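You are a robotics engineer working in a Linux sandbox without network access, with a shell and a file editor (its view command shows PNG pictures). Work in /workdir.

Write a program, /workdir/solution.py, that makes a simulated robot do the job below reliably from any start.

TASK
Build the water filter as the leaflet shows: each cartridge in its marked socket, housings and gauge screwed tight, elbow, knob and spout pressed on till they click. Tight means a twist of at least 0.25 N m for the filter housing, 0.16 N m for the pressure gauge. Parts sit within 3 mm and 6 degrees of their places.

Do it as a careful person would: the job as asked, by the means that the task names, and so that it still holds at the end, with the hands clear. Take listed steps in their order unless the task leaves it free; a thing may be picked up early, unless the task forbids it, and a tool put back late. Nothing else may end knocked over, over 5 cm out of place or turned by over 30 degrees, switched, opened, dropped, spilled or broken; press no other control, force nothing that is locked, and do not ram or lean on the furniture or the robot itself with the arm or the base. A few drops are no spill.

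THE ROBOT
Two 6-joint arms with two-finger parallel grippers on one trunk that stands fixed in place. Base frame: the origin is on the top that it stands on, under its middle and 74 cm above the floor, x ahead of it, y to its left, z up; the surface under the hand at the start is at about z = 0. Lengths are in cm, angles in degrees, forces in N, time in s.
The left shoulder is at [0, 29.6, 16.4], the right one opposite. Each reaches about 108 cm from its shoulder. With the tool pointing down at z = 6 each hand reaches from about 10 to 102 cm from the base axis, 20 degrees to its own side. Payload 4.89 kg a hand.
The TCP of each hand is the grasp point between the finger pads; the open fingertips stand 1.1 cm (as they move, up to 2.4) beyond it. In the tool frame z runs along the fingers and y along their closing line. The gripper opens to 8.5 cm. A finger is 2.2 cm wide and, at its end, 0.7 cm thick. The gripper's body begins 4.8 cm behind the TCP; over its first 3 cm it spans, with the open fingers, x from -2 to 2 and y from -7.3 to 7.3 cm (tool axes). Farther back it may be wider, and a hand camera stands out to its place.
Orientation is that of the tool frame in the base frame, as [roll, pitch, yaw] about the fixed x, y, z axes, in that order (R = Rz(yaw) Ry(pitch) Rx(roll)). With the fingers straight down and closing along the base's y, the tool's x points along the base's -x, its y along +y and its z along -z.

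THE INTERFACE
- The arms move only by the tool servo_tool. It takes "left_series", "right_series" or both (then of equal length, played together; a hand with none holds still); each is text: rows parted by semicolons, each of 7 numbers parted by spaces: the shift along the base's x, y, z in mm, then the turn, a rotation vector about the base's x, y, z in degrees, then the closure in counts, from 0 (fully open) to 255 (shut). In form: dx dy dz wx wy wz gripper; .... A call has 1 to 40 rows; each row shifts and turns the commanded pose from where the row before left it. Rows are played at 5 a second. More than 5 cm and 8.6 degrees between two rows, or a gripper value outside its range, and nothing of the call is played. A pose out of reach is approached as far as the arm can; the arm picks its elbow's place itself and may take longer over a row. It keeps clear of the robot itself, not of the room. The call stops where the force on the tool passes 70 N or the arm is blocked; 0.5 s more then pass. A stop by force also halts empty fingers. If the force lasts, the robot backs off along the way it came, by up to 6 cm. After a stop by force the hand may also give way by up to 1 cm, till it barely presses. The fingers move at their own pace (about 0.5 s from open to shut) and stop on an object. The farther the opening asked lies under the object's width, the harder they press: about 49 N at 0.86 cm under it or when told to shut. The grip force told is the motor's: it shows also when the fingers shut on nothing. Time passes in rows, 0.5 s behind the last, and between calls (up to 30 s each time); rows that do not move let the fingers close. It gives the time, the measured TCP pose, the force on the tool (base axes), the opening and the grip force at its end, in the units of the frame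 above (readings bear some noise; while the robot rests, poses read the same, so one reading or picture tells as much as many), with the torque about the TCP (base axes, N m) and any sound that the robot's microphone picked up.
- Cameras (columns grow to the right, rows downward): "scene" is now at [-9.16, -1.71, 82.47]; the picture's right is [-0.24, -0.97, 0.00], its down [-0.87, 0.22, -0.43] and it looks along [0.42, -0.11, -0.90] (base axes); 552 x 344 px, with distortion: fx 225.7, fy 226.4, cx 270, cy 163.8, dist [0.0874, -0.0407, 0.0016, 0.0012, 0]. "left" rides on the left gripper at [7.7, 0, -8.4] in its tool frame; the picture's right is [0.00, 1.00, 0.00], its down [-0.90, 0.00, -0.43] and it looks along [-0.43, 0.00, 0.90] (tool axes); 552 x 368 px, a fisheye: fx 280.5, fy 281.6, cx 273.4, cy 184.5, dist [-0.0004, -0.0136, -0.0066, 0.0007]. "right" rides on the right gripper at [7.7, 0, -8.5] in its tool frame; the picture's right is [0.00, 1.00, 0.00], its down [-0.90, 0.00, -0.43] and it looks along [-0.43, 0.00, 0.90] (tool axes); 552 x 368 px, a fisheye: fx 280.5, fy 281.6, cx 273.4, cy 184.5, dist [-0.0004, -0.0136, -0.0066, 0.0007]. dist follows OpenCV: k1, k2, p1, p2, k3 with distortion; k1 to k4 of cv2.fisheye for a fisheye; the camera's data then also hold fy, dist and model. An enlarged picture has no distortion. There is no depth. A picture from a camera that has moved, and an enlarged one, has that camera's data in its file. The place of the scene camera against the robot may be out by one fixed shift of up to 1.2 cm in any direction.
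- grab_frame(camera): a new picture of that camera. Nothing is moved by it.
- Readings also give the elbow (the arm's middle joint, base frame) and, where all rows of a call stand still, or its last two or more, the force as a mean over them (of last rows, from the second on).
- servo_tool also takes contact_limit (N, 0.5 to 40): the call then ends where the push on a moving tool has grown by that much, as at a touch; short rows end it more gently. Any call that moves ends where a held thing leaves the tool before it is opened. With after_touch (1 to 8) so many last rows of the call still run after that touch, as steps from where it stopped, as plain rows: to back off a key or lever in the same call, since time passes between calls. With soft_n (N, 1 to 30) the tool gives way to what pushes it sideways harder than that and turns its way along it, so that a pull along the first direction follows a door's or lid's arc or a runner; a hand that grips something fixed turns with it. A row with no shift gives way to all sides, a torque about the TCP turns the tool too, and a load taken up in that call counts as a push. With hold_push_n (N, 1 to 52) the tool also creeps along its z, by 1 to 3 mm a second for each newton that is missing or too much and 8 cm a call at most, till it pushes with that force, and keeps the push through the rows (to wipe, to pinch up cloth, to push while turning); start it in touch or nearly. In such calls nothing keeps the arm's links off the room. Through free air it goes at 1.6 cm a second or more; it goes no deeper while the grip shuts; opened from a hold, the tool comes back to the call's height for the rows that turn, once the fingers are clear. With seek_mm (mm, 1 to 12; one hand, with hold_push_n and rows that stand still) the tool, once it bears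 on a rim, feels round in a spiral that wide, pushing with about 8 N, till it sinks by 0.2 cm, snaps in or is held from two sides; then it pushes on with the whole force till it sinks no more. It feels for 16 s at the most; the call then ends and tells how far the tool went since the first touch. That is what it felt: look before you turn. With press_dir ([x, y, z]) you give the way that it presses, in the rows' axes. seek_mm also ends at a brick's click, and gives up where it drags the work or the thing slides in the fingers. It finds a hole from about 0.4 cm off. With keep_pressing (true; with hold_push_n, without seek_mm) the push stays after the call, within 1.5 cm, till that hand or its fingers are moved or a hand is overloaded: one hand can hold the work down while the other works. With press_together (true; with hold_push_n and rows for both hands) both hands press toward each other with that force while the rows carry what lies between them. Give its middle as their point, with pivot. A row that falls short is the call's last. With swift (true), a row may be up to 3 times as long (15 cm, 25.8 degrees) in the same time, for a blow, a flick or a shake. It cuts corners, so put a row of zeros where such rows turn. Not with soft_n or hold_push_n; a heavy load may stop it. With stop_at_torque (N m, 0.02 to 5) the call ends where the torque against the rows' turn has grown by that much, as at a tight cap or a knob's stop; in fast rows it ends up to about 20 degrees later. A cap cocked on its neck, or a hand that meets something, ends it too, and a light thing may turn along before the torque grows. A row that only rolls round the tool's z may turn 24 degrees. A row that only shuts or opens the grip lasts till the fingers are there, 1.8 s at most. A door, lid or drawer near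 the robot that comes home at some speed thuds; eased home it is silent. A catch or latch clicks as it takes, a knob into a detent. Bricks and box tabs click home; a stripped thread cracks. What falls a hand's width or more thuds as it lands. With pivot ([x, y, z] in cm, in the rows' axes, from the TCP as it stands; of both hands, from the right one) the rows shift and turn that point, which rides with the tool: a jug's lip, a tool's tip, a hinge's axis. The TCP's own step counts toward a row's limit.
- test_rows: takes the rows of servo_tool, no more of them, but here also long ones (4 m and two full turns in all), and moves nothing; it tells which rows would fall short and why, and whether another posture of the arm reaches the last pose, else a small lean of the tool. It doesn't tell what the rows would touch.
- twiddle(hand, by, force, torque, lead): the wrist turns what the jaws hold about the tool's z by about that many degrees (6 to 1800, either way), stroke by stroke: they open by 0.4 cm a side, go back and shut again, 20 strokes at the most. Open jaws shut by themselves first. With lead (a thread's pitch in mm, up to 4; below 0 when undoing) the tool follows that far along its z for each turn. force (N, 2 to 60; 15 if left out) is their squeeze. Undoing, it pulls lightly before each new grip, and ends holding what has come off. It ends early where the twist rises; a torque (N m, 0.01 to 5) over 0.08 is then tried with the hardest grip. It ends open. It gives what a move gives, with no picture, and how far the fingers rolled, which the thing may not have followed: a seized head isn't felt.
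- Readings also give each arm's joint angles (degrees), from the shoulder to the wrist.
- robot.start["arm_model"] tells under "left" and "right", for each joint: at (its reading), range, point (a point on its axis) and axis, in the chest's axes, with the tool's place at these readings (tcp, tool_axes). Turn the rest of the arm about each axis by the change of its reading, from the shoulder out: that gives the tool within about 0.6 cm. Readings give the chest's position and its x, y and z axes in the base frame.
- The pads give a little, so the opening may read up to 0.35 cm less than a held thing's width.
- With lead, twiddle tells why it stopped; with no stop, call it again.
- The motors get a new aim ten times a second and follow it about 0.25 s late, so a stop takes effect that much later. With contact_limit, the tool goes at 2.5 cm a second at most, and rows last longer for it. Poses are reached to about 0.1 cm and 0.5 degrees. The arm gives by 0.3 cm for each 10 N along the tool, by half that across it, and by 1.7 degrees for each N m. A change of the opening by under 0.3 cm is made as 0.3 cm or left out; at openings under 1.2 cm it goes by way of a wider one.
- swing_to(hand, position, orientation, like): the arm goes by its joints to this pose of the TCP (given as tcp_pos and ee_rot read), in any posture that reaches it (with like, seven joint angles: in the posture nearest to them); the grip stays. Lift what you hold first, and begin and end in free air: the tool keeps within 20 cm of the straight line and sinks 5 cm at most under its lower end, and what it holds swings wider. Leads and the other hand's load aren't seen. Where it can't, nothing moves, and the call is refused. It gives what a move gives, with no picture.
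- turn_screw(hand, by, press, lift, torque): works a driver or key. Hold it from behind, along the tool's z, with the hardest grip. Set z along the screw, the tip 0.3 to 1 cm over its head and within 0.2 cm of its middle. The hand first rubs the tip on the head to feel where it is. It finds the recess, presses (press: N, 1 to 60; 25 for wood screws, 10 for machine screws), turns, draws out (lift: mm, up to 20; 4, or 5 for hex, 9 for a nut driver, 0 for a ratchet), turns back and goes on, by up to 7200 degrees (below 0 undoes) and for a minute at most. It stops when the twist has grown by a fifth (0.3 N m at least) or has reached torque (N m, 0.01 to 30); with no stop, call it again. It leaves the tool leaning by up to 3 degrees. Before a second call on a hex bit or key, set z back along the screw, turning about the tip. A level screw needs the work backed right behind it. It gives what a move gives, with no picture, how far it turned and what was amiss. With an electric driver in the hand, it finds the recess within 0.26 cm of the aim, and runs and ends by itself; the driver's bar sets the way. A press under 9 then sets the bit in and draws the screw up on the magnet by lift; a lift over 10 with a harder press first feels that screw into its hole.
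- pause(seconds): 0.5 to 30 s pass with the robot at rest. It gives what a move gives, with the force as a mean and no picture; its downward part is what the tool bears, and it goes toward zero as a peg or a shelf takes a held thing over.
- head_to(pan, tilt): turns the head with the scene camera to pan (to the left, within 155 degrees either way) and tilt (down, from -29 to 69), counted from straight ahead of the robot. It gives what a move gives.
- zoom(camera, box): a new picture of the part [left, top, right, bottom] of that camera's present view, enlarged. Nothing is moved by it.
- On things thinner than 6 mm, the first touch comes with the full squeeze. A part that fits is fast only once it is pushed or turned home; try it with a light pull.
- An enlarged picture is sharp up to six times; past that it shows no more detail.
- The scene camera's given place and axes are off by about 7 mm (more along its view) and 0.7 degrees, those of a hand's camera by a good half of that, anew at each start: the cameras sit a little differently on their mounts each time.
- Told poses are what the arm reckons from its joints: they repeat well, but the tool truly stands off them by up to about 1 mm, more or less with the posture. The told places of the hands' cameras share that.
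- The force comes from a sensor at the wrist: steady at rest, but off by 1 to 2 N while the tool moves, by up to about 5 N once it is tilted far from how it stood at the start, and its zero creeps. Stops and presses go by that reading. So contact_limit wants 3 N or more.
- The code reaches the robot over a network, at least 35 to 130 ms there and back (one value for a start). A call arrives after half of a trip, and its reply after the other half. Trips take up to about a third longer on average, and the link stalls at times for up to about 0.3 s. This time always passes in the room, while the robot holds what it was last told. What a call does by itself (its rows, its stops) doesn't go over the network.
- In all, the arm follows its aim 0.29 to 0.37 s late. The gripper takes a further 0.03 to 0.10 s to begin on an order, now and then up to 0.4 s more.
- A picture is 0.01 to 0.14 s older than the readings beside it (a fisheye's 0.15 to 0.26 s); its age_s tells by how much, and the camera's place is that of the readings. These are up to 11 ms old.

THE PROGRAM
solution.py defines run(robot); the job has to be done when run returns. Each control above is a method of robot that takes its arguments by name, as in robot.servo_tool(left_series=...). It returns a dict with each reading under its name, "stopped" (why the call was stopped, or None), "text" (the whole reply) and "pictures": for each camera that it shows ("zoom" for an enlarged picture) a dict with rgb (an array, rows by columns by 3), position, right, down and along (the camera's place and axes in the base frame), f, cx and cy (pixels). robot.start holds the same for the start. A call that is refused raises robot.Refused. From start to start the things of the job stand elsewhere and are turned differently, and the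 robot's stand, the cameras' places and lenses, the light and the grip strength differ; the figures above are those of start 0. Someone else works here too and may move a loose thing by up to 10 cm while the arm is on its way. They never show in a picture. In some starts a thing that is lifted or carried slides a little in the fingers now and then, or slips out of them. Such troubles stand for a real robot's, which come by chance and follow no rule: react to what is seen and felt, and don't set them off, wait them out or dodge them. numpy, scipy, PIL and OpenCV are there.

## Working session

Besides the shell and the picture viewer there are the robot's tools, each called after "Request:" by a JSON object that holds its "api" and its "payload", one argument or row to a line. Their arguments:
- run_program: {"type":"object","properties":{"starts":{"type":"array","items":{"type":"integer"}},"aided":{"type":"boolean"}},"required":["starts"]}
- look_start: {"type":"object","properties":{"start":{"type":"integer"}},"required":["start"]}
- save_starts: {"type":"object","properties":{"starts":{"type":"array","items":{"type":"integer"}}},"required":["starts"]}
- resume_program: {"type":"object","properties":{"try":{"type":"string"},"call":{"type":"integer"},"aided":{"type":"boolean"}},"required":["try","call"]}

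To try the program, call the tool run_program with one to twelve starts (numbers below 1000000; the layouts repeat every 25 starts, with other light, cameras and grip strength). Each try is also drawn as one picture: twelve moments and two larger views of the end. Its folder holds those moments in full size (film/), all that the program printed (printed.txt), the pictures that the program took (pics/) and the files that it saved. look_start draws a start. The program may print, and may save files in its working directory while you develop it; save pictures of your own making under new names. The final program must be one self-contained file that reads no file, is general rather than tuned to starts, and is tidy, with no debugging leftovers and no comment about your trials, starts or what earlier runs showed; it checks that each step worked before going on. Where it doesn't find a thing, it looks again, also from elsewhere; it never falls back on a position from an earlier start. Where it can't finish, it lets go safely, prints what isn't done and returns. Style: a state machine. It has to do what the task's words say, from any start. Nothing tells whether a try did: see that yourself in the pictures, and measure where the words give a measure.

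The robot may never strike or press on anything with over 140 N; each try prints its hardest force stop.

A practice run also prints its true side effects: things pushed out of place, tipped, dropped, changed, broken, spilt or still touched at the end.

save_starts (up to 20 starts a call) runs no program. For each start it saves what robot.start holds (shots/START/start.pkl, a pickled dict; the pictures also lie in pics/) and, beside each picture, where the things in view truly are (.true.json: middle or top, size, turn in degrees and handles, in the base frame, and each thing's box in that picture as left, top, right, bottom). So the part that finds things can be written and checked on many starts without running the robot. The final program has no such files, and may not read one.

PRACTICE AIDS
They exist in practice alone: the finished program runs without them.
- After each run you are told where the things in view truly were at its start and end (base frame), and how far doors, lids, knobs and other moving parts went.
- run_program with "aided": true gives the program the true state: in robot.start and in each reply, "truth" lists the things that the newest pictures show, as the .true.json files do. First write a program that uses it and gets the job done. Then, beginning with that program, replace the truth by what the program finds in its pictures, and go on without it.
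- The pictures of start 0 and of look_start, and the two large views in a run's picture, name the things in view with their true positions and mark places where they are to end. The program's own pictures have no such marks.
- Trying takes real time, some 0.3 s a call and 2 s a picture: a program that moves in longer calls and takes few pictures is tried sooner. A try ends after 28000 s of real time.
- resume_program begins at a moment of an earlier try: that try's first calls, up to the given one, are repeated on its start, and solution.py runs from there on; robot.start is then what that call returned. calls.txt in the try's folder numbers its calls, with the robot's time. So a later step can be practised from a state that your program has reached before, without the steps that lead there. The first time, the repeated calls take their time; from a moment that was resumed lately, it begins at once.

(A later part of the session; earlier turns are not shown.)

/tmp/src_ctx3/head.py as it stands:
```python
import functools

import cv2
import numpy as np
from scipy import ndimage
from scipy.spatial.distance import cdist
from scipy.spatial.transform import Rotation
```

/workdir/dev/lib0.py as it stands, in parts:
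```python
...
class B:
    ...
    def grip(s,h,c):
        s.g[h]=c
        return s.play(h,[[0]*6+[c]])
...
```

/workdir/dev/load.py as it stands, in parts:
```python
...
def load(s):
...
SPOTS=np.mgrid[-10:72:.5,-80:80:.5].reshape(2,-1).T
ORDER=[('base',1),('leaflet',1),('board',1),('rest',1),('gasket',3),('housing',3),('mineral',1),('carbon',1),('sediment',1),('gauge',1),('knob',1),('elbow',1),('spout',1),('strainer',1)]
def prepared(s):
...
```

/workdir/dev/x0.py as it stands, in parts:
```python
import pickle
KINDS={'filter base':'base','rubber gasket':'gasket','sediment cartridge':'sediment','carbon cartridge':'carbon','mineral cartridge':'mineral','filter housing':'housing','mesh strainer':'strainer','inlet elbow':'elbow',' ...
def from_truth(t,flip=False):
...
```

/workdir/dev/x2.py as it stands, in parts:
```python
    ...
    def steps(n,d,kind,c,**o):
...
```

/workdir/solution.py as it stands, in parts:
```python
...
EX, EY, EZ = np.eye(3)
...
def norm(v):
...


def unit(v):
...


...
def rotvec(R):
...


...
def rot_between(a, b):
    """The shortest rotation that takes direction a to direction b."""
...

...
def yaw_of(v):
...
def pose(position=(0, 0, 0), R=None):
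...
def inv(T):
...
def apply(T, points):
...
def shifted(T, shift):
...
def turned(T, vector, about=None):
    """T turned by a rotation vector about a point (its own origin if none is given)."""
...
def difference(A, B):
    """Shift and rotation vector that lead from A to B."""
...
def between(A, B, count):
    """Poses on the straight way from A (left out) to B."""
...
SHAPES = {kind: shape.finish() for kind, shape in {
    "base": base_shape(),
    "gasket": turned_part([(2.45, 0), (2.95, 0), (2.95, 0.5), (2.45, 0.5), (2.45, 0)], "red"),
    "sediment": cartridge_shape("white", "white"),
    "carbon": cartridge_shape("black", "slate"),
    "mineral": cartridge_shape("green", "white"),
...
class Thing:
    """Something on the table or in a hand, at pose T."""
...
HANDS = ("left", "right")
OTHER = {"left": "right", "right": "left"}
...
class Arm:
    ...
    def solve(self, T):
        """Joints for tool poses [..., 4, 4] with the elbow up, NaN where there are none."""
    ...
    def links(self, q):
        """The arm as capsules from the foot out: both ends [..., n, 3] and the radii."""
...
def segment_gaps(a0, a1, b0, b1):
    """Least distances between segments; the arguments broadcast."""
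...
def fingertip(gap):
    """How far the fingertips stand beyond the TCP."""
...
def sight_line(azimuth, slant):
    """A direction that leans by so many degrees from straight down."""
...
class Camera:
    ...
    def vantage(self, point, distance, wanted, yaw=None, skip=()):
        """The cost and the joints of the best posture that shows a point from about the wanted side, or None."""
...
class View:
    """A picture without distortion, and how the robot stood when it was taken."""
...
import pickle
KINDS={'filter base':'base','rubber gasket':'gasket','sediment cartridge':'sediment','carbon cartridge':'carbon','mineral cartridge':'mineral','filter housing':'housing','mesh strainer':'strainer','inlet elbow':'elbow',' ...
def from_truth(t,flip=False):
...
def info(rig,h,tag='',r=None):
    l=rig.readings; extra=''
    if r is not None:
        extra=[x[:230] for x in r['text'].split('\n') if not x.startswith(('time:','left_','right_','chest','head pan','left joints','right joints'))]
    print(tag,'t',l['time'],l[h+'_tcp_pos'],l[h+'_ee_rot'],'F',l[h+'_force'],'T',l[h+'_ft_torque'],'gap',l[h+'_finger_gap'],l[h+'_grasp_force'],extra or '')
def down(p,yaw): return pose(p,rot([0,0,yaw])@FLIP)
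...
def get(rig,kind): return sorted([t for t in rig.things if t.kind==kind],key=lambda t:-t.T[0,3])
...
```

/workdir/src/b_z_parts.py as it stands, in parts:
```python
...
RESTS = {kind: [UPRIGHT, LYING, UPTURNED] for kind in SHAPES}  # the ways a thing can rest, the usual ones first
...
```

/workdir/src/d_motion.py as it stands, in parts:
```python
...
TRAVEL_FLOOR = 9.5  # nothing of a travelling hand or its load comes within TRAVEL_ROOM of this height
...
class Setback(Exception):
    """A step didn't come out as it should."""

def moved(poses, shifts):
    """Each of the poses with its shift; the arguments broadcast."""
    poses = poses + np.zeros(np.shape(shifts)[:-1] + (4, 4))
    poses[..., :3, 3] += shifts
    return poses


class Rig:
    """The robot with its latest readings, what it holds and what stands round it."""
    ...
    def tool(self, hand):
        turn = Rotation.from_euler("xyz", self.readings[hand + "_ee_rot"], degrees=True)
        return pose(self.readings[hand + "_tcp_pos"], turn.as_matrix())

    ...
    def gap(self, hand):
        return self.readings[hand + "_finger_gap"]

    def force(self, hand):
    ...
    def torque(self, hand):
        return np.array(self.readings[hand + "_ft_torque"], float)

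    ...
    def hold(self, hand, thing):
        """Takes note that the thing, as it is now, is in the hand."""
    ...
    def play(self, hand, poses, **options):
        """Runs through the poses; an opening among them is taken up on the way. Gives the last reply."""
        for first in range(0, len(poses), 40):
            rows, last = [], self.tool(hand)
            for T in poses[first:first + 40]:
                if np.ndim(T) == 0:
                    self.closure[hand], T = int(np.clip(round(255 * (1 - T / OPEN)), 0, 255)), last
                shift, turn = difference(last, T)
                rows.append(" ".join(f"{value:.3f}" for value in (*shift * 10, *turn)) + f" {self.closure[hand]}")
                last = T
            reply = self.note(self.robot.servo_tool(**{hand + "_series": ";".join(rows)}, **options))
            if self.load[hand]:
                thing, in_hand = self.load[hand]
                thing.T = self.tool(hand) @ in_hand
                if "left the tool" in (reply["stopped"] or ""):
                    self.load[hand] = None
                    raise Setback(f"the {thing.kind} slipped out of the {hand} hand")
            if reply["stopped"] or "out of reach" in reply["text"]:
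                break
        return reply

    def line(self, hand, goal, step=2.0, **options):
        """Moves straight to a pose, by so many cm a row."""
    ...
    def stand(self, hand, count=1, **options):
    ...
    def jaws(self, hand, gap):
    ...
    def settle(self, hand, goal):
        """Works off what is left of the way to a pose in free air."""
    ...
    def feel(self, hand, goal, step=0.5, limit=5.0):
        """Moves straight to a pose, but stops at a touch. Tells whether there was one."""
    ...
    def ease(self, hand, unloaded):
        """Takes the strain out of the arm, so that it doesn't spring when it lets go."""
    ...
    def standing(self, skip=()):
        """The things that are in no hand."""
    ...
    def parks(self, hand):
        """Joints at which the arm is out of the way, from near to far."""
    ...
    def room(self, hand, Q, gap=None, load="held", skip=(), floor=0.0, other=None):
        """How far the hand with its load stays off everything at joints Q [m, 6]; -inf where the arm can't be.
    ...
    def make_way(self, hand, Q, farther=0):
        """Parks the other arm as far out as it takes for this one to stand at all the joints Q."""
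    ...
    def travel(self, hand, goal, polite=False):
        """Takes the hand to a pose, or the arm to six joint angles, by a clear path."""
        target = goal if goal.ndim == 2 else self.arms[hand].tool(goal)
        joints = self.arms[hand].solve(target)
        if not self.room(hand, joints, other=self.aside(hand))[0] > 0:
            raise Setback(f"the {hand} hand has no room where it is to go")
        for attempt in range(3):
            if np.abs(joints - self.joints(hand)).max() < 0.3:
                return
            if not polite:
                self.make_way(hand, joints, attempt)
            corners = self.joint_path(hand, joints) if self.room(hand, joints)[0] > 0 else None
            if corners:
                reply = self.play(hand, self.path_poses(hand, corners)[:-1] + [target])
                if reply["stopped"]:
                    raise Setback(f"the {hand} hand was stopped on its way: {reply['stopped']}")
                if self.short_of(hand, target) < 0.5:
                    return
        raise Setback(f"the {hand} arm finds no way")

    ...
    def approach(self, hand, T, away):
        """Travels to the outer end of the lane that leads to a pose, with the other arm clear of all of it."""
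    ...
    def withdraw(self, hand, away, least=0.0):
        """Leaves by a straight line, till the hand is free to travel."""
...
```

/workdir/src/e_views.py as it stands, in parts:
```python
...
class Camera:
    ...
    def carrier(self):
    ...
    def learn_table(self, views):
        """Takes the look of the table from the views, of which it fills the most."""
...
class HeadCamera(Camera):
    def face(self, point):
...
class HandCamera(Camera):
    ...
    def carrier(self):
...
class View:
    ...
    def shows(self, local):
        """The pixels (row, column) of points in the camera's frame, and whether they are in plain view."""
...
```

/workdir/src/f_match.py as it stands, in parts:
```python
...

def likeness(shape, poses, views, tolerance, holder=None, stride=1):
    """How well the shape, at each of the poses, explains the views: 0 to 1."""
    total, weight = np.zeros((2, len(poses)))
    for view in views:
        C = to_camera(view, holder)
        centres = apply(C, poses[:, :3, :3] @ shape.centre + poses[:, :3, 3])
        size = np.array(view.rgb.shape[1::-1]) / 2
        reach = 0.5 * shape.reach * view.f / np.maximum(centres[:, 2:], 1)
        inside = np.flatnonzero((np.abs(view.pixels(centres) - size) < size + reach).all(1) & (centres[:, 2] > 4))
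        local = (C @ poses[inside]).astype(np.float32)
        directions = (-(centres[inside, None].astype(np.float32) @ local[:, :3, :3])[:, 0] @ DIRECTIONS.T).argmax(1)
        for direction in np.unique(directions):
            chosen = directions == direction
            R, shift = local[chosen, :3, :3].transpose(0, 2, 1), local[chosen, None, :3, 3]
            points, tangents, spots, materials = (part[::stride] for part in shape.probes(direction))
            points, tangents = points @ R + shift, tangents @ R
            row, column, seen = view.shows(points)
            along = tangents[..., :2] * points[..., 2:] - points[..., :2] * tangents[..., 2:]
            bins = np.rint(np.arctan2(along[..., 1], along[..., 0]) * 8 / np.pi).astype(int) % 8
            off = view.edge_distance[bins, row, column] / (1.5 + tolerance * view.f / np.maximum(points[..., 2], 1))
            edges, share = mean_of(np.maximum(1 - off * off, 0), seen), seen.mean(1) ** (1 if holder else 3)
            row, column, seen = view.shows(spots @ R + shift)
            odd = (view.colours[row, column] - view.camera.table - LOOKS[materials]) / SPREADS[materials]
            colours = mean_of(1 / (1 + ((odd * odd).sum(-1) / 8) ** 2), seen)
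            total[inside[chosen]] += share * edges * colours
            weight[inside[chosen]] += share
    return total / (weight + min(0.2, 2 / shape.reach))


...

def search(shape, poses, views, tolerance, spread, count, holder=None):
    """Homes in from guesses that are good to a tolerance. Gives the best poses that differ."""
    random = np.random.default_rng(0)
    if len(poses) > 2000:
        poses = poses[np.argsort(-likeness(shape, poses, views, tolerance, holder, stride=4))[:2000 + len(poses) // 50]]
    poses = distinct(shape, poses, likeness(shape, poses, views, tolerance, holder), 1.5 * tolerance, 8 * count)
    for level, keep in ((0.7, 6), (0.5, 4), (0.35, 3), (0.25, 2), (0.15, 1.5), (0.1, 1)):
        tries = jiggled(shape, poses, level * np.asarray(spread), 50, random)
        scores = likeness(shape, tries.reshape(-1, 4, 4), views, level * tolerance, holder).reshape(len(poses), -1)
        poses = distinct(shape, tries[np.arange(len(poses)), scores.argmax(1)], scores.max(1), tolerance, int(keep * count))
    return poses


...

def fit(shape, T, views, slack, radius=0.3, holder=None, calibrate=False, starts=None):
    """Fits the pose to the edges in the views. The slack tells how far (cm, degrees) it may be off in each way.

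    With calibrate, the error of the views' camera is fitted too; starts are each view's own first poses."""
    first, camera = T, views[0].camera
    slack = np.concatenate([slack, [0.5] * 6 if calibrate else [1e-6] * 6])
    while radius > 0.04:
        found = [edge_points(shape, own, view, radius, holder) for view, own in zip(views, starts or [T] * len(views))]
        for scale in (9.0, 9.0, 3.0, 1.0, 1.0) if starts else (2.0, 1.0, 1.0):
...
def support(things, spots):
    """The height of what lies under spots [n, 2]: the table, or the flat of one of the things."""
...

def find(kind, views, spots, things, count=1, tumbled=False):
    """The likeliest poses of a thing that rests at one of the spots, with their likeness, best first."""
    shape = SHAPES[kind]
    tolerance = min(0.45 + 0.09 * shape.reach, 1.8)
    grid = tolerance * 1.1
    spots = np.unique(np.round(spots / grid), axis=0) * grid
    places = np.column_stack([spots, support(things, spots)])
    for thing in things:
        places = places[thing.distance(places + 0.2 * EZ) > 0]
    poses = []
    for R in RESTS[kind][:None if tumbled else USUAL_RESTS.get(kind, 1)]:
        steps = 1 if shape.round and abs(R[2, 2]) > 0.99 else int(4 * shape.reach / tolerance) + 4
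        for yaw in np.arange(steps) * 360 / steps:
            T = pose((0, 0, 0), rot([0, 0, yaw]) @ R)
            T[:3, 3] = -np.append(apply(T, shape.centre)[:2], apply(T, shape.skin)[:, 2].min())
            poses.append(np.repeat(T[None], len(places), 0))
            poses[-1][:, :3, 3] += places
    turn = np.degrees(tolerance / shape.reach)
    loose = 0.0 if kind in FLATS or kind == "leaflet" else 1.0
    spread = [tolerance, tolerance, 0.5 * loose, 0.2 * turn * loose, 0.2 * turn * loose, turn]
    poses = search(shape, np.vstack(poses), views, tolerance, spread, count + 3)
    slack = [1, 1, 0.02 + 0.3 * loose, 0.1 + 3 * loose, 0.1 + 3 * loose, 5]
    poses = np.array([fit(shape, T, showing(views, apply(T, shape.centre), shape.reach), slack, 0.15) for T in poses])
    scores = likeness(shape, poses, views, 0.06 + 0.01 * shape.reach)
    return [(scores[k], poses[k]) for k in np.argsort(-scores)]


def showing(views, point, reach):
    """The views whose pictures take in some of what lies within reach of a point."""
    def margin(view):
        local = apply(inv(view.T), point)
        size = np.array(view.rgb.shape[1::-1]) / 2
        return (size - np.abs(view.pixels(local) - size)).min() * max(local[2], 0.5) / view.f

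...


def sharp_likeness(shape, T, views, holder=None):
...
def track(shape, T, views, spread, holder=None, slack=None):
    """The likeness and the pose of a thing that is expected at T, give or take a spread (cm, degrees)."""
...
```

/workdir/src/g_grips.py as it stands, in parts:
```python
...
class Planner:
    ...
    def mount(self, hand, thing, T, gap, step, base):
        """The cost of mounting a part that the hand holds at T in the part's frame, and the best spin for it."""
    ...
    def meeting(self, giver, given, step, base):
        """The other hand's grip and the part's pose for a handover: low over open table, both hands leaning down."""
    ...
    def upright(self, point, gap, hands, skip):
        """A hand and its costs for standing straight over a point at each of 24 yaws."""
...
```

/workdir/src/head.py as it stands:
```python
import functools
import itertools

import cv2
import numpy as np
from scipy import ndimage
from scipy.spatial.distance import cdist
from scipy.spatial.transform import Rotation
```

```bash
cd /workdir && python3 - <<'E'
p='/workdir/src/f_match.py'; s=open(p).read()
s=s.replace('''def likeness(shape, poses, views, tolerance, holder=None, stride=1):
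    """How well the shape, at each of the poses, explains the views: 0 to 1."""''','''def likeness(shape, poses, views, tolerance, holder=None, whole=False, stride=1):
    """How well the shape, at each of the poses, explains the views: 0 to 1. With whole, glimpses count for little."""''')
s=s.replace("seen.mean(1) ** (1 if holder else 3)","seen.mean(1) ** (3 if whole else 1)")
s=s.replace("def search(shape, poses, views, tolerance, spread, count, holder=None):","def search(shape, poses, views, tolerance, spread, count, holder=None, whole=False):")
s=s.replace("likeness(shape, poses, views, tolerance, holder, stride=4)","likeness(shape, poses, views, tolerance, holder, whole, 4)")
s=s.replace("likeness(shape, poses, views, tolerance, holder), 1.5","likeness(shape, poses, views, tolerance, holder, whole), 1.5")
s=s.replace("level * tolerance, holder).reshape","level * tolerance, holder, whole).reshape")
s=s.replace("poses = search(shape, np.vstack(poses), views, tolerance, spread, count + 3)","poses = search(shape, np.vstack(poses), views, tolerance, spread, count + 3, whole=True)")
s=s.replace("scores = likeness(shape, poses, views, 0.06 + 0.01 * shape.reach)\n","scores = likeness(shape, poses, views, 0.06 + 0.01 * shape.reach, whole=True)\n")
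s=s.replace('''        places = places[thing.distance(places + 0.2 * EZ) > 0]
''','''        places = places[thing.distance(places + 0.2 * EZ) > 0]
    if not len(places) or not views:
        return []
''')
s=s.replace('''def find(kind, views''','''def rested(kind, T, things):
    """The nearest pose in which a thing rests squarely on what is under it."""
    shape, R = SHAPES[kind], T[:3, :3]
    ups = [rest[2] for rest in RESTS[kind]] + [unit(R[2] * [1, 1, 0])] * (shape.round and len(RESTS[kind]) > 1)
    up = max(ups, key=lambda up: R[2] @ up)
    centre = apply(T, shape.centre)
    T = turned(T, rotvec(rot_between(R @ up, EZ)), centre)
    return shifted(T, (support(things, centre[None, :2])[0] - apply(T, shape.skin)[:, 2].min()) * EZ)


def find(kind, views''')
open(p,'w').write(s)
E
cat > src/h_eyes.py <<'E'


# ----------------------------------------------------------------------------
# Looking: where the cameras go, and what is learnt from their views
# ----------------------------------------------------------------------------
KIT = {"base": 1, "leaflet": 1, "board": 1, "rest": 1, "gasket": 3, "housing": 3, "mineral": 1, "carbon": 1,
       "sediment": 1, "gauge": 1, "knob": 1, "elbow": 1, "spout": 1, "strainer": 1}  # the most striking first
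TALL = ("housing", "mineral", "carbon", "sediment")
TABLE = np.mgrid[-12:73:0.5, -82:82.5:0.5].reshape(2, -1).T
STATIONS = [(52, 62), (28, 62), (4, 62), (4, 38), (28, 38), (52, 38), (52, 13), (28, 13), (4, 13)]
LOOK_BACK = np.array([0.0, -5.0, 85.0, 80.0, 90.0, 0.0])  # joints at which a hand's camera sees its own arm's foot
UNSEEN_FLOOR = 27.0  # the hands stay this high till the leaflet is found
GLIMPSED, SEEN = 0.3, 0.5  # the least likeness of a thing from afar, and from close by


def around(point, radius):
    return TABLE[np.linalg.norm(TABLE - point[:2], axis=1) < radius]


def all_round(slant):
    return [sight_line(azimuth, slant) for azimuth in range(0, 360, 30)]


class Eyes:
    def __init__(self, rig):
        self.rig = rig
        self.cameras = {hand: HandCamera(rig, hand) for hand in HANDS}
        self.head = HeadCamera(rig, "scene")
        self.base = None
        self.mounted = []

    # --- taking views ---
    def station(self, point, distance, wanted, hands=HANDS, yaw=None, skip=(), others=None):
        """Takes a free hand to where it sees a point from about a wanted side. Gives its camera, or None."""
        rig, options = self.rig, []
        for hand in (hand for hand in hands if not rig.load[hand]):
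            for share in (1, 0.8, 1.25, 0.65):
                found = self.cameras[hand].vantage(point, share * distance, wanted, yaw, skip, others)
                if found:
                    options.append((found[0] + 50 * abs(share - 1) + 12 * hands.index(hand), hand, found[1]))
                    if found[0] < 25:
                        break
            if options and min(option[0] for option in options) < 15:
                break
        for _, hand, joints in sorted(options, key=lambda option: option[0])[:2]:
            try:
                self.clear_sight(OTHER[hand], (rig.arms[hand].tool(joints) @ self.cameras[hand].place)[:3, 3], point)
                rig.travel(hand, joints)
                return self.cameras[hand]
            except NoWay:
                continue
        return None

    def clear_sight(self, hand, eye, point):
        """Parks an arm that holds nothing, if it is in the line of sight."""
        rig = self.rig
        for k, joints in enumerate([] if rig.load[hand] else [rig.joints(hand), *rig.parks(hand)]):
            a, b, r = rig.arms[hand].links(joints)
            if (segment_gaps(eye, point, a, b) - r)[3:].min() > 6:
                if k:
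                    rig.travel(hand, joints, polite=True)
                break

    def look(self, point, size, distance, wanted, hands=None, yaw=None, skip=()):
        """A list with one view of a point, or with none where no camera gets to see it."""
        hands = hands or (HANDS if point[1] > 0 else HANDS[::-1])
        camera = self.station(point, distance, wanted, hands, yaw, skip)
        return [camera.view(point, size)] if camera else []

    def expect(self, views, without=()):
        for view in views:
            view.expect([thing for thing in self.rig.things if thing not in without])

    # --- the first looks ---
    def check_shoulder(self, hand):
        """Finds the tall things within the sweep of an arm's shoulder, before that has turned at all."""
        rig, camera = self.rig, self.cameras[hand]
        foot = rig.arms[hand].root * rig.arms[hand].mirror * [1, 1, 0]
        rig.travel(hand, LOOK_BACK + rig.joints(hand) * np.eye(6)[0], polite=True)
        self.head.face(foot)
        ahead = foot + 0.25 * (rig.tool(hand)[:3, 3] - foot) * [1, 1, 0]
        for view in (camera.view(ahead, 60), self.head.view(foot * [0.5, 0.8, 0], 56)):
            view.camera.learn_table([view])
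            for kind in TALL:
                self.discover(kind, [view], around(foot, 26), 1, 0.4)

    def overview(self):
        """Views of all the table from high up, and of the leaflet behind it."""
        rig, views = self.rig, []
        for hand, side in (("left", 1), ("right", -1)):
            rig.travel(OTHER[hand], rig.parks(OTHER[hand])[1], polite=True)
            for x, y in STATIONS:
                views += self.look(np.array([x, side * y, 0.0]), 48, 50, -EZ, (hand, OTHER[hand]))
            views += self.look(np.array([60, side * 10, 8.0]), 80, 55, sight_line(0, 40), (hand,), yaw=180)
        for camera in self.cameras.values():
            camera.learn_table([view for view in views if view.camera is camera])
        return views

    def discover(self, kind, views, spots, count, least, tumbled=False):
        """Adds up to so many things of a kind that show in the views, and gives them."""
        things, found = self.rig.things, []
        self.expect(views)
        for score, T in find(kind, views, spots, self.rig.standing(), count, tumbled):
            skin = apply(T, SHAPES[kind].skin)
            if score > least and len(found) < count and all((other.distance(skin) < -0.3).mean() < 0.1 for other in things):
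                found.append(Thing(kind, T))
                things.append(found[-1])
        return found

    def calibrate(self, hand, overview):
        """Finds how a hand's camera sits on its mount, from views of the base. Gives the base's likeness in them."""
        base, camera = self.base, self.cameras[hand]
        away = -90 if hand == "left" else 90
        views = [view for view in overview if view.camera is camera]
        for azimuth, slant, distance, yaw in ((0, 0, 40, 0), (0, 0, 24, 180), (away, 36, 30, away + 180),
                                              (away + 120, 36, 30, away + 300), (away - 120, 36, 30, away + 60)):
            views += self.look(base.centre, 30, distance, sight_line(azimuth, slant), (hand,), yaw, [base])
        self.expect(views, [base])
        views = [view for view in views if view.shows(apply(inv(view.T) @ base.T, base.shape.skin))[2].mean() > 0.4]
        tracked = [(view, *track(base.shape, base.T, [view], [1.2, 1.2, 0.8, 1, 1, 2])) for view in views]
        tracked = [(view, T) for view, score, T in tracked if score > GLIMPSED]
        if len(tracked) < 3:
            return 0.0
        views, starts = map(list, zip(*tracked))
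        base.T = fit(base.shape, base.T, views, [9, 9, 0.02, 0.05, 0.05, 9], 0.2, calibrate=True, starts=starts)
        return sharp_likeness(base.shape, base.T, views)

    # --- loose parts ---
    def follow(self, thing, views, spread=0.6):
        """Sets the pose of a thing at rest by the views, if they show it about where it was. Gives its likeness."""
        shape, others = thing.shape, self.rig.standing([thing])
        self.expect(views, [thing])
        turn = np.degrees(spread / shape.reach)
        score, T = track(shape, thing.T, views, [spread, spread, 0.3, 0.4 * turn, 0.4 * turn, turn])
        flat = fit(shape, rested(thing.kind, T, others), views, [1, 1, 0.03, 0.5, 0.5, 9], 0.3)
        flat_score = sharp_likeness(shape, flat, views)
        if max(score, flat_score) > SEEN:
            thing.T = flat if flat_score > score - 0.08 else T
        return max(score, flat_score)

    def examine(self, thing, hands=None):
        """Close views of a thing from the side, if they bear out that it is there."""
        views = self.look(thing.centre, 2 * thing.shape.reach + 6, 24, all_round(36), hands, skip=[thing])
        return views if views and self.follow(thing, views) > SEEN else []

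    # --- parts in a hand ---
    def weigh_up(self, hand, views, spread):
        """Sets how the held part sits in a hand by the views. Gives its likeness."""
        rig = self.rig
        thing, in_hand = rig.load[hand]
        self.expect(views, [thing])
        turn = min(np.degrees(spread / thing.shape.reach), 10)
        score, in_hand = track(thing.shape, in_hand, views, [spread, 0.15, spread, 2, turn, turn], hand)
        if score > GLIMPSED:
            rig.load[hand], thing.T = (thing, in_hand), rig.tool(hand) @ in_hand
        return score

    # --- the base ---
    def move_base(self, T):
        change = T @ inv(self.base.T)
        for thing in (self.base, *self.mounted):
            thing.T = change @ thing.T

    def anchor(self, views, spread):
        """Sets the base's pose by the views, then each view's place by the base. Gives the base's likeness."""
        base = self.base
        self.expect(views, [base])
        score, T = track(base.shape, base.T, views, [spread, spread, 0, 0, 0, 3 * spread])
        if score > GLIMPSED:
            self.move_base(T)
            for view in views:
                view.carrier = T @ inv(fit(base.shape, T, [view], [0.15, 0.15, 0.1, 0.3, 0.3, 0.3], 0.25)) @ view.carrier
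        return score
E
python3 - <<'E'
p='/workdir/src/d_motion.py'; s=open(p).read()
s=s.replace('''def moved(poses''','''class NoWay(Setback):
    """An arm can't get somewhere; nothing has gone wrong yet."""


def moved(poses''')
s=s.replace('raise Setback(f"the {hand} hand has no room','raise NoWay(f"the {hand} hand has no room').replace('raise Setback(f"the {hand} arm finds no way','raise NoWay(f"the {hand} arm finds no way')
open(p,'w').write(s)
E
cat > src/i_job.py <<'E'


# ----------------------------------------------------------------------------
# The job: a state machine. Each state does its part, checks it and gives the next state.
# ----------------------------------------------------------------------------
DOWN = [0, 0, -1]
TRIES = 8  # setbacks within one step before the robot gives up


class Job:
    def __init__(self, robot):
        self.rig = Rig(robot)
        self.eyes = Eyes(self.rig)
        self.planner = Planner(self.rig)
        self.steps = list(STEPS)
        self.overview = []
        self.setbacks = 0
        self.part = self.hand = self.grip = self.watcher = None
        self.side_views = []
        self.unloaded = np.zeros(3)

    def run(self):
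        state = self.check_shoulders
        while state:
            try:
                state = state()
            except (Setback, self.rig.robot.Refused) as trouble:
                print("setback:", trouble)
                self.setbacks += 1
                state = self.recover if self.setbacks < TRIES else None

    @property
    def step(self):
        return self.steps[0]

    def loose(self, kind):
        return [thing for thing in self.rig.standing(self.eyes.mounted) if thing.kind == kind]

    # --- getting to know the table ---
    def check_shoulders(self):
        for hand in HANDS:
            self.eyes.check_shoulder(hand)
        return self.survey

    def survey(self):
        rig, eyes = self.rig, self.eyes
        rig.floor = UNSEEN_FLOOR
        self.overview = eyes.overview()
        tall, rig.things = rig.things, []
        found = eyes.discover("base", self.overview, TABLE, 1, 0.1)
        eyes.discover("leaflet", self.overview, TABLE[TABLE[:, 0] > 45], 1, 0.05)
        rig.things += tall
        if not found:
            raise Setback("the base isn't to be seen")
        eyes.base, rig.floor = found[0], TRAVEL_FLOOR + 1
        for hand in HANDS:
            if eyes.calibrate(hand, self.overview) < GLIMPSED:
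                raise Setback(f"the {hand} camera doesn't make out the base")
        rig.things, rig.floor = [eyes.base], TRAVEL_FLOOR
        for kind, count in list(KIT.items())[1:]:
            eyes.discover(kind, self.overview, TABLE[TABLE[:, 0] > (45 if kind == "leaflet" else -99)], count, 0.1)
        return self.next_step

    # --- fetching a part ---
    def next_step(self):
        if not self.steps:
            return self.finish
        self.setbacks = 0
        self.part = min(self.loose(self.step.kind), key=lambda thing: norm(thing.centre - self.eyes.base.centre), default=None)
        return self.locate

    def locate(self):
        self.side_views = self.eyes.examine(self.part)
        if not self.side_views:
            raise Setback(f"the {self.part.kind} isn't where it was")
        return self.pick

    def pick(self):
        rig, part = self.rig, self.part
        choice = self.planner.pick(part, self.step, self.eyes.base)
        if not choice:
            raise Setback(f"neither hand can take the {part.kind}")
        self.hand, self.grip, part.T, leads_on = choice
        hand, away = self.hand, -(part.T @ self.grip.T)[:3, 2]
        rig.jaws(hand, self.grip.opening)
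        rig.approach(hand, part.T @ self.grip.T, away)
        rig.feel(hand, shifted(part.T @ self.grip.T, 5 * away))
        view = self.eyes.cameras[hand].view(part.centre, 2 * part.shape.reach + 4)
        if self.eyes.follow(part, [view], 0.4) < SEEN or self.eyes.follow(part, self.side_views + [view], 0.3) < SEEN:
            raise Setback(f"the {part.kind} isn't where it was")
        self.grasp(hand, self.grip)
        rig.hold(hand, part)
        rig.line(hand, shifted(rig.tool(hand), 2 * EZ), 0.5)
        rig.withdraw(hand, unit(away + EZ))
        if not leads_on:
            return self.set_aside
        direct = self.grip.way == "top" and self.mount_plan()[0] < np.inf
        return self.carry if direct else self.pass_over

    def grasp(self, hand, grip):
        """Feels its way in to the part from close by, and shuts on it."""
        rig, goal = self.rig, self.part.T @ grip.T
        inward, unloaded = goal[:3, 2], rig.force(hand)
        deeper = 0.3 * (self.part.kind == "gasket")  # down to what it lies on
        touched = rig.line(hand, shifted(goal, -3.5 * inward), 0.5)["stopped"] or rig.feel(hand, shifted(goal, -inward), 0.4, 4)
        touched = touched or rig.feel(hand, shifted(goal, deeper * inward), 0.1, 3.5)
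        if touched:
            rig.ease(hand, unloaded)
        if (goal - rig.tool(hand))[:3, 3] @ inward > 0.3:
            raise Setback(f"the {hand} hand met something on its way to the {self.part.kind}")
        rig.jaws(hand, grip.squeeze)
        if not -0.35 < rig.gap(hand) - grip.width < 0.35 or rig.gap(hand) < grip.squeeze + 0.15:
            raise Setback(f"the {hand} hand has no proper hold on the {self.part.kind}")

    def mount_plan(self):
        in_hand = self.rig.load[self.hand][1]
        return self.planner.mount(self.hand, self.part, inv(in_hand), self.grip.opening, self.step, self.eyes.base)

    def pass_over(self):
        rig, eyes, part = self.rig, self.eyes, self.part
        giver, taker = self.hand, OTHER[self.hand]
        taken, place = self.planner.meeting(giver, self.grip, self.step, eyes.base)
        rig.make_way(giver, rig.arms[giver].solve(place @ inv(rig.load[giver][1])))
        rig.travel(giver, place @ inv(rig.load[giver][1]))
        rig.jaws(taker, taken.opening)
        rig.travel(taker, part.T @ taken.T @ pose(-8 * EZ))
        for spread, back in ((0.8, 4.5), (0.3, 3.5)):
            views = [camera.view(part.centre, 2 * part.shape.reach + 4) for camera in eyes.cameras.values()]
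            if eyes.weigh_up(giver, views, spread) < GLIMPSED:
                raise Setback(f"the {part.kind} doesn't show in the {giver} hand")
            rig.line(taker, part.T @ taken.T @ pose(-back * EZ), 1.0)
        self.grasp(taker, taken)
        rig.load[giver] = None
        rig.hold(taker, part)
        rig.jaws(giver, self.grip.opening)
        self.hand, self.grip = taker, taken
        rig.line(giver, rig.tool(giver) @ pose(-9 * EZ), 1.0)
        return self.carry

    def set_aside(self):
        raise Setback("todo")

    # --- mounting it ---
    def over_seat(self, height):
        """The tool's pose at which the held part stands straight over its seat, with its foot at a height."""
        seat = self.step.seat(self.eyes.base, height)
        if self.part.shape.round:
            seat[:3, :3] = rot_between(self.part.T[:3, 2], EZ) @ self.part.T[:3, :3]
        return seat @ inv(self.rig.load[self.hand][1])

    def carry(self):
        rig, eyes, hand, step = self.rig, self.eyes, self.hand, self.step
        cost, spin = self.mount_plan()
        if cost == np.inf:
            raise Setback(f"the {hand} hand can't bring the {self.part.kind} to its seat")
        low = step.seat(eyes.base, step.rim + 1) @ spin @ inv(rig.load[hand][1])
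        rig.approach(hand, low, EZ)
        own_side = yaw_of(rig.tool(hand)[:3, 0]) + 180
        wanted = [sight_line(own_side + turn, 55) for turn in (70, -70, 110, -110)]
        others = [rig.joints(hand), rig.arms[hand].solve(low)]
        port = step.seat(eyes.base, step.rim + 0.5)[:3, 3]
        self.watcher = eyes.station(port, 24, wanted, (OTHER[hand],), skip=[eyes.base, *self.under()], others=others)
        return self.aim

    def under(self):
        """The parts that are already in the seat of this step."""
        seat = self.step.seat(self.eyes.base, 0)[:2, 3]
        return [thing for thing in self.eyes.mounted if norm(thing.T[:2, 3] - seat) < 1]

    def seat_views(self):
        seat = self.step.seat(self.eyes.base, self.step.home)[:3, 3]
        size = max(22, 2 * norm(self.part.centre - seat) + 12)
        cameras = [self.eyes.cameras[self.hand]] + [self.watcher] * bool(self.watcher)
        return [camera.view((seat + self.part.centre) / 2, size) for camera in cameras]

    def sight(self, spread):
        """Measures how the held part stands to the base."""
        views = self.seat_views()
        if self.eyes.anchor(views, spread) < GLIMPSED:
            raise Setback("the base isn't where it was")
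        if self.eyes.weigh_up(self.hand, views, spread) < GLIMPSED:
            raise Setback(f"the {self.part.kind} doesn't show in the {self.hand} hand")

    def aim(self):
        rig, hand = self.rig, self.hand
        self.sight(0.9)
        rig.line(hand, self.over_seat(self.part.T[2, 3]), 1.0)
        for _ in range(4):
            goal = self.over_seat(self.step.rim + 1)
            if rig.feel(hand, goal):
                raise Setback(f"the {self.part.kind} met something above its seat")
            rig.settle(hand, goal)
            self.sight(0.3)
            shift, turn = difference(self.part.T, self.over_seat(self.part.T[2, 3]) @ rig.load[hand][1])
            if norm(shift) < 0.2 and norm(turn) < 3:
                rig.settle(hand, self.over_seat(self.step.rim + 0.6))
                return self.insert
        raise Setback(f"the {self.part.kind} won't stay over its seat")

    def push(self, newtons, count=6, **options):
        return self.rig.stand(self.hand, count, hold_push_n=newtons, press_dir=DOWN, **options)

    def let_go(self):
        rig = self.rig
        rig.ease(self.hand, self.unloaded)
        rig.load[self.hand] = None
        rig.jaws(self.hand, max(self.grip.width + 1.0, 1.6))

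    def insert(self):
        rig, hand, step = self.rig, self.hand, self.step
        self.unloaded, clicks = rig.force(hand), rig.clicks
        rig.feel(hand, self.over_seat(step.home - 0.2), 0.12, 3.5)
        if step.fastening != "strip down":
            self.push(9)
        if self.part.T[2, 3] > step.entered:
            raise Setback(f"the {self.part.kind} doesn't go into its seat")
        if step.fastening == "screw":
            self.start_thread()
        elif step.fastening != "strip down":
            for newtons in (22, 35, 50)[:3 if step.kind == "spout" else 2]:
                if rig.clicks == clicks:
                    self.push(newtons)
        self.let_go()
        self.eyes.mounted.append(self.part)
        if step.fastening == "click" and rig.clicks > clicks:
            return self.inspect
        return {"strip down": self.strip_down, "screw": self.screw}.get(step.fastening, self.press)

    def start_thread(self):
        """Gives the part its first turn in the grip that brought it."""
        rig, hand = self.rig, self.hand
        poses = np.array([turned(rig.tool(hand), -5 * k * EZ, self.part.T[:3, 3]) for k in range(1, 19)])
        Q = rig.arms[hand].solve(poses)
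        rig.make_way(hand, Q)
        good = (rig.room(hand, Q, self.grip.opening, None, [self.part]) > 0.4) & (np.abs(Q[:, 5] - rig.joints(hand)[5]) < 120)
        if good[0]:
            rig.play(hand, list(poses[:int(np.cumprod(good).sum())]), hold_push_n=9, press_dir=DOWN)

    def stand_over(self, height, gap):
        """The hand, its poses all round and their costs for working on the part from straight above."""
        point = self.step.seat(self.eyes.base, height + fingertip(gap))[:3, 3]
        self.hand, poses, costs = self.planner.upright(point, gap, (self.hand, OTHER[self.hand]), [self.part, self.eyes.base])
        return poses, costs + np.abs(self.rig.arms[self.hand].solve(poses)[:, 5] - self.rig.joints(self.hand)[5]) / 10

    def come_down(self, goal, gap, above):
        """Brings the empty hand, at an opening, to a little above a pose."""
        rig, hand = self.rig, self.hand
        rig.jaws(hand, gap)
        rig.travel(hand, shifted(goal, above * EZ))
        rig.settle(hand, shifted(goal, above * EZ))
        self.unloaded = rig.force(hand)

    def clear_of_part(self):
        """Draws the open hand straight back, till its fingers are above the part."""
        rig, hand = self.rig, self.hand
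        top = apply(self.part.T, self.part.shape.skin)[:, 2].max()
        away = -rig.tool(hand)[:3, 2]
        rig.line(hand, shifted(rig.tool(hand), max(top + 4.5 - rig.tool(hand)[2, 3], 0) / away[2] * away), 1.0)

    def strip_down(self):
        """Strips the gasket down its collar with the fingertips, from two sides."""
        rig = self.rig
        self.clear_of_part()
        poses, costs = self.stand_over(self.step.home + 0.5, 5.0)
        first = int(np.argmin(np.nan_to_num(costs + np.roll(costs, -6), nan=np.inf)))
        for goal in (poses[first], poses[(first + 6) % 24]):
            self.come_down(goal, 5.05, 2.2)
            rig.feel(self.hand, shifted(goal, -0.4 * EZ), 0.2, 12)
            high = rig.tool(self.hand)[2, 3] - goal[2, 3]
            rig.ease(self.hand, self.unloaded)
            rig.line(self.hand, shifted(goal, 2.5 * EZ), 1.0)
            if high > 0.3:
                raise Setback("the gasket doesn't go down its collar")
        return self.inspect

    def press(self):
        """Presses the part home with the shut fingertips."""
        rig, clicks = self.rig, self.rig.clicks
        top = self.step.home + self.part.shape.skin[:, 2].max()
        self.clear_of_part()
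        poses, costs = self.stand_over(top, 0.0)
        goal = poses[np.nanargmin(costs)]
        self.come_down(goal, 0.0, self.step.rim - self.step.home + 0.6)
        rig.feel(self.hand, shifted(goal, -0.3 * EZ), 0.2, 4)
        self.push(50, 8)
        high = rig.tool(self.hand)[2, 3] - goal[2, 3]
        rig.ease(self.hand, self.unloaded)
        rig.line(self.hand, shifted(goal, 2.5 * EZ), 1.0)
        if high > 0.25 and rig.clicks == clicks:
            raise Setback(f"the {self.part.kind} doesn't go home")
        return self.inspect

    def screw(self):
        """Turns the part stroke by stroke in a light grip, which slips before the thread can strip, till it is tight."""
        rig, step = self.rig, self.step
        width, height, depth = HOLDS[step.kind]["top"]
        self.clear_of_part()
        poses, costs = self.stand_over(step.home + height - depth + 0.2, width + 1.0)
        hand, rolls = self.hand, self.rig.arms[self.hand].solve(poses)[:, 5]
        runs = [np.cumprod([np.isfinite(costs[k - j]) and abs(rolls[k - j] - rolls[k]) < 170 for j in range(11)]).sum()
                for k in range(24)]
        first = int(np.argmax(runs - np.nan_to_num(costs) / 1000))
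        start, stroke = poses[first], 15 * (runs[first] - 1)
        if stroke < 30:
            raise Setback(f"there is no room to turn the {step.kind}")
        rig.make_way(hand, rig.arms[hand].solve(poses[first - np.arange(runs[first])]))
        self.come_down(start, width + 1.0, 4.0)
        if rig.feel(hand, start, 0.4):
            raise Setback(f"the {hand} hand met something on its way to the {step.kind}")
        free = rig.torque(hand)[2]
        for _ in range(int(2200 / stroke)):
            rig.jaws(hand, width - 0.3)
            T = rig.tool(hand)
            turn = [turned(shifted(T, -0.2 * k / stroke * EZ), -k * EZ) for k in np.arange(7.5, stroke + 1, 7.5)]
            rig.play(hand, turn, stop_at_torque=step.tight * 0.8)
            tight = rig.torque(hand)[2] - free > 0.7 * step.tight and self.tighten(free, turn[-1])
            back = int(norm(difference(rig.tool(hand), start)[1]) / 22) + 1
            rig.play(hand, [width + 1.0] + ([] if tight else between(rig.tool(hand), start, back)))
            if tight:
                return self.inspect
            rig.settle(hand, start)
        raise Setback(f"the {step.kind} doesn't come tight")

    def tighten(self, free, limit):
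        """Creeps on in a firm grip till the twist is well over what is asked. Tells whether it got there."""
        rig, hand = self.rig, self.hand
        if rig.torque(hand)[2] - free < 1.5 * self.step.tight:
            rig.jaws(hand, self.grip.width - 1.0)
        for _ in range(20):
            if rig.torque(hand)[2] - free > 1.5 * self.step.tight:
                return True
            if difference(rig.tool(hand), limit)[1][2] > 5:
                break
            rig.play(hand, [turned(rig.tool(hand), -1.5 * EZ)])
        return False

    def inspect(self):
        rig, step = self.rig, self.step
        self.clear_of_part()
        self.part.T = step.seat(self.eyes.base, step.home)
        rig.withdraw(self.hand, EZ)
        self.steps.pop(0)
        return self.next_step

    def recover(self):
        return None

    def finish(self):
        for hand in HANDS:
            self.rig.travel(hand, self.rig.parks(hand)[0], polite=True)
        return None


def run(robot):
    Job(robot).run()
E
cat > dev/build.sh <<'E'
#!/bin/bash
# build.sh out extra...
cd /workdir; out=$1; shift
cat src/head.py src/[a-i]_*.py "$@" > $out
E
sed -i 's/\[a-g\]_/[a-i]_/' dev/load.py
cat > dev/w.py <<'E'


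# ---- development wrapper: logs, state snapshots, resume ----
import pickle,time,traceback,os,sys,io
RESUME=None
NAMES={'base':'filter base','gasket':'rubber gasket','sediment':'sediment cartridge','carbon':'carbon cartridge','mineral':'mineral cartridge','housing':'filter housing','strainer':'mesh strainer','elbow':'inlet elbow','gauge':'pressure gauge','knob':'tap knob','spout':'swan-neck spout','leaflet':'water filter leaflet','rest':'gasket rest','board':'fittings board'}
np.set_printoptions(suppress=True,precision=2,linewidth=200)
class Counted:
    def __init__(s,robot,n=0): s._r=robot; s.n=n; s.start=robot.start; s.Refused=robot.Refused; s.pics=0
    def __getattr__(s,k):
        if k.startswith('_'): raise AttributeError(k)
        f=getattr(s._r,k)
        def g(**a):
            s.n+=1; r=f(**a); s.last=r
            if k=='servo_tool': trace(s,a,r)
            return r
        return g
LOG=None
def log(*a): print(*a,file=LOG,flush=True)
def trace(s,a,r):
    h='left' if 'left_series' in a else 'right'; o={k:v for k,v in a.items() if 'series' not in k and k!='press_dir'}
    ex=[x[:150] for x in r['text'].split('\n') if not x.startswith(('time:','left_','right_','chest','head pan','left joints','right joints'))]
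    log('      #%d %s n%d'%(s.n,h[0],a[h+'_series'].count(';')+1),*['%s=%s'%(k[:6],v) for k,v in o.items()],r[h+'_tcp_pos'],r[h+'_ee_rot'],'F',r[h+'_force'],'T',r[h+'_ft_torque'],'g',r[h+'_finger_gap'],r[h+'_grasp_force'],ex or '')
def err(rig,th):
    c=[t for t in rig.readings.get('truth') or [] if t['name']==NAMES[th.kind]]
    if not c: return ''
    t=min(c,key=lambda t:norm(t['centre']-th.centre)); return 'err %s'%(th.centre-t['centre'])
def spy(cls,name,show):
    f=getattr(cls,name)
    def g(s,*a,**k):
        pre=show(s,a,None,None); r=f(s,*a,**k); log('   ',name,'#%d'%s.rig.robot.n,show(s,a,r,pre)); return r
    setattr(cls,name,g)
def dd(A,B): a,b=difference(A,B); return '%s %s'%(a,b.round(1))
spy(Eyes,'follow',lambda s,a,r,p: a[0].T.copy() if p is None else '%s %.2f views %d at %s moved %s %s'%(a[0].kind,r,len(a[1]),a[0].centre,dd(p,a[0].T),err(s.rig,a[0])))
spy(Eyes,'weigh_up',lambda s,a,r,p: s.rig.load[a[0]][1].copy() if p is None else '%.2f views %d in-hand change %s foot %s %s'%(r,len(a[1]),dd(p,s.rig.load[a[0]][1]),s.rig.load[a[0]][0].T[:3,3],err(s.rig,s.rig.load[a[0]][0])))
spy(Eyes,'anchor',lambda s,a,r,p: s.base.T.copy() if p is None else '%.2f moved %s nudges %s %s'%(r,dd(p,s.base.T),[str(apply(v.carrier@inv(v.tools[v.camera.name]),s.rig.tool(a[0][0].camera.name)[:3,3]*[1,1,0]+4*EZ)-s.rig.tool(a[0][0].camera.name)[:3,3]*[1,1,0]-4*EZ) for v in a[0]],err(s.rig,s.base)))
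spy(Eyes,'calibrate',lambda s,a,r,p: 1 if p is None else '%s %.2f error %s base %s'%(a[0],r,dd(np.eye(4),s.cameras[a[0]].error),s.base.centre))
spy(Planner,'pick',lambda s,a,r,p: 1 if p is None else r and '%s %s lean %.0f on %s'%(r[0],r[1].way,(25*r[1].cost)**.5,r[3]))
spy(Planner,'meeting',lambda s,a,r,p: 1 if p is None else 'lean %.0f at %s'%((25*r[0].cost)**.5,r[1][:3,3]))
_find=find
def find(kind,*a,**k):
    t=time.process_time(); r=_find(kind,*a,**k); log('    find',kind,['%.2f %s'%(s,apply(T,SHAPES[kind].centre).round(1)) for s,T in r[:5 if KIT[kind]>1 else 3]],'%.0fs'%(time.process_time()-t)); return r
class Pick(pickle.Pickler):
    def persistent_id(s,o):
        if isinstance(o,Counted): return 'robot'
        if isinstance(o,Shape): return ('shape',[k for k,v in SHAPES.items() if v is o][0])
        if isinstance(o,Step): return ('step',STEPS.index(o))
        if isinstance(o,type) and o.__name__ in globals() and globals()[o.__name__] is o: return ('class',o.__name__)
        if isinstance(o,View):
            if not hasattr(o,'file'):
                o.file=os.path.abspath('view_%d_%d.pkl'%(o.call,id(o)%1000))
                pickle.dump({k:(cv2.imencode('.png',v)[1] if k=='rgb' else v) for k,v in o.__dict__.items() if k not in('camera','logs','colours','edge_distance','range')},open(o.file,'wb'))
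            return ('view',os.path.basename(o.file),o.camera)
class Unpick(pickle.Unpickler):
    def persistent_load(s,p):
        if p=='robot': return s.robot
        if p[0]=='view':
            v=View.__new__(View); v.__dict__.update(pickle.load(open([d+'/'+p[1] for d in s.dirs if os.path.exists(d+'/'+p[1])][0],'rb'))); v.rgb=cv2.imdecode(v.rgb,-1); v.camera=p[2]; del v.file; return v
        return {'shape':SHAPES,'step':STEPS,'class':globals()}[p[0]][p[1]]
RECENT=[]
_vinit=View.__init__
def vinit(s,picture,camera): _vinit(s,picture,camera); s.call=camera.rig.robot.n; s.truth=camera.rig.readings.get('truth'); RECENT.append(s)
View.__init__=vinit
def snapshot(job,name):
    keep=job.rig.readings; job.rig.readings={k:v for k,v in keep.items() if k!='pictures'}; job.recent=list(RECENT); RECENT.clear()
    lenses={c:c.lens for c in (*job.eyes.cameras.values(),job.eyes.head)}
    for c,l in lenses.items(): c.lens=dict(l,rgb=np.zeros(l['rgb'].shape[:2]+(0,)))
    Pick(open('state_%d_%s.pkl'%(job.rig.robot.n,name),'wb')).dump(job); job.rig.readings=keep
def restore(folder,call,name,robot):
    import glob
    d=glob.glob('/workdir/runs/%s*'%folder)[0]; u=Unpick(open(glob.glob('%s/state_%d_%s.pkl'%(d,call,name))[0],'rb')); u.robot=robot; u.dirs=[d]; return u.load()
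STATES=[k for k in 'check_shoulders survey next_step locate pick pass_over set_aside carry aim insert strip_down press screw inspect recover search finish give_up make_room refind_base take_stock'.split() if hasattr(Job,k)]
def logged(name):
    f=getattr(Job,name)
    def g(s):
        snapshot(s,name); log('%s #%d t%.0f cpu%.0f %s'%(name.upper(),s.rig.robot.n,s.rig.readings['time'],time.process_time(),s.steps[0].kind if s.steps else ''))
        try: return f(s)
        except BaseException as e:
            log('  !!',repr(e),[(x.name,x.lineno) for x in traceback.extract_tb(e.__traceback__) if x.name!='g']); print('  in',name,'#%d'%s.rig.robot.n)
            try: snapshot(s,'failed')
            except Exception: pass
            raise
    g.__name__=name; setattr(Job,name,g)
for k in STATES: logged(k)
def run(robot):
    global LOG
    LOG=open('log.txt','w')
    if RESUME:
        job=restore(*RESUME[:3],Counted(robot,RESUME[1])); first=getattr(job,RESUME[2]); job.check_shoulders=first; Job.__getstate__=lambda s:{k:v for k,v in s.__dict__.items() if k!='check_shoulders'}
    else: job=Job(Counted(robot))
    if 'before' in globals(): before(job)
    job.run(); print('end #%d t%.0f cpu%.0f left %d'%(job.rig.robot.n,job.rig.readings['time'],time.process_time(),len(job.steps)))
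E
cat > dev/mk.sh <<'E'
#!/bin/bash
# mk.sh [folder call state] [extra.py]
cd /workdir; dev/build.sh solution.py dev/w.py
if [ -n "$3" ]; then echo "RESUME=('$1',$2,'$3')" >> solution.py; shift 3; fi
[ -n "$1" ] && cat "$1" >> solution.py
python3 -m py_compile solution.py && echo built
E
cat > dev/lg.sh <<'E'
#!/bin/bash
# lg.sh [runprefix] : log without the call trace
d=$(ls -d /workdir/runs/${1}* | tail -1); echo $d; grep -v '^      #' $d/log.txt | cut -c1-${2:-220}
E
chmod +x dev/*.sh; dev/mk.sh
```

```text
built
```

Request:
{"api": "run_program", "payload": {
  "starts": [13],
  "aided": true
}}

```text
start 13: the program ran to its end; ended at 305 s after 96 calls; force stops 0; side effects: wf gasket2 is still touched; picture: runs/023_start13/film.png
truly, at the start (base frame, cm): filter base middle [35.9, -4.1, 2.7], turned -90.0 degrees; rubber gasket middle [33.8, 33.5, 1.8], turned -99.0 degrees; sediment cartridge middle [47.0, 8.6, 5.0], turned -65.0 degrees; rubber gasket middle [32.4, 25.1, 1.8], turned -99.0 degrees; carbon cartridge middle [23.0, 21.0, 5.0], turned 150.0 degrees; rubber gasket middle [31.0, 16.7, 1.8], turned -99.0 degrees; mineral cartridge middle [47.2, -13.4, 5.0], turned -80.0 degrees; mesh strainer middle [19.7, -12.3, 1.3], turned -30.0 degrees; filter housing middle [40.9, -28.1, 2.9], turned -20.0 degrees; filter housing middle [40.2, -43.1, 2.9], turned -137.0 degrees; inlet elbow middle [31.3, -34.4, 0.9], turned -80.0 degrees; pressure gauge middle [22.1, -4.8, 1.5], turned -22.0 degrees; tap knob middle [43.5, -55.2, 1.4], turned 19.0 degrees; swan-neck spout middle [24.4, -24.4, 1.5], turned -33.0 degrees; water filter leaflet middle [67.2, -14.6, 13.3], turned -98.0 degrees; gasket rest middle [32.4, 25.1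, 0.8], turned -99.0 degrees
truly, at the end (base frame, cm): filter base middle [35.9, -4.1, 2.7], turned -90.0 degrees; rubber gasket middle [33.8, 33.4, 1.8], turned -99.0 degrees; sediment cartridge middle [47.0, 8.6, 5.0], turned -65.0 degrees; rubber gasket middle [32.4, 25.0, 1.8], turned -99.0 degrees; carbon cartridge middle [23.0, 21.0, 5.0], turned 150.0 degrees; rubber gasket middle [31.0, 16.7, 12.8], turned -99.0 degrees; mineral cartridge middle [47.2, -13.4, 5.0], turned -80.0 degrees; mesh strainer middle [19.7, -12.3, 1.3], turned -30.0 degrees; filter housing middle [40.9, -28.1, 2.9], turned -20.0 degrees; filter housing middle [9.5, -29.2, 2.9], turned -179.0 degrees; filter housing middle [40.2, -43.1, 2.9], turned -137.0 degrees; inlet elbow middle [31.3, -34.4, 0.9], turned -80.0 degrees; pressure gauge middle [22.1, -4.8, 1.5], turned -22.0 degrees; tap knob middle [43.5, -55.2, 1.4], turned 19.0 degrees; swan-neck spout middle [24.4, -24.4, 1.5], turned -33.0 degrees; gasket rest middle [32.4, 25.0, 0.8], turned -99.0 degrees
  in pass_over #96
setback: the hands can't meet to pass on the gasket
end #96 t305 cpu100 left 14
```

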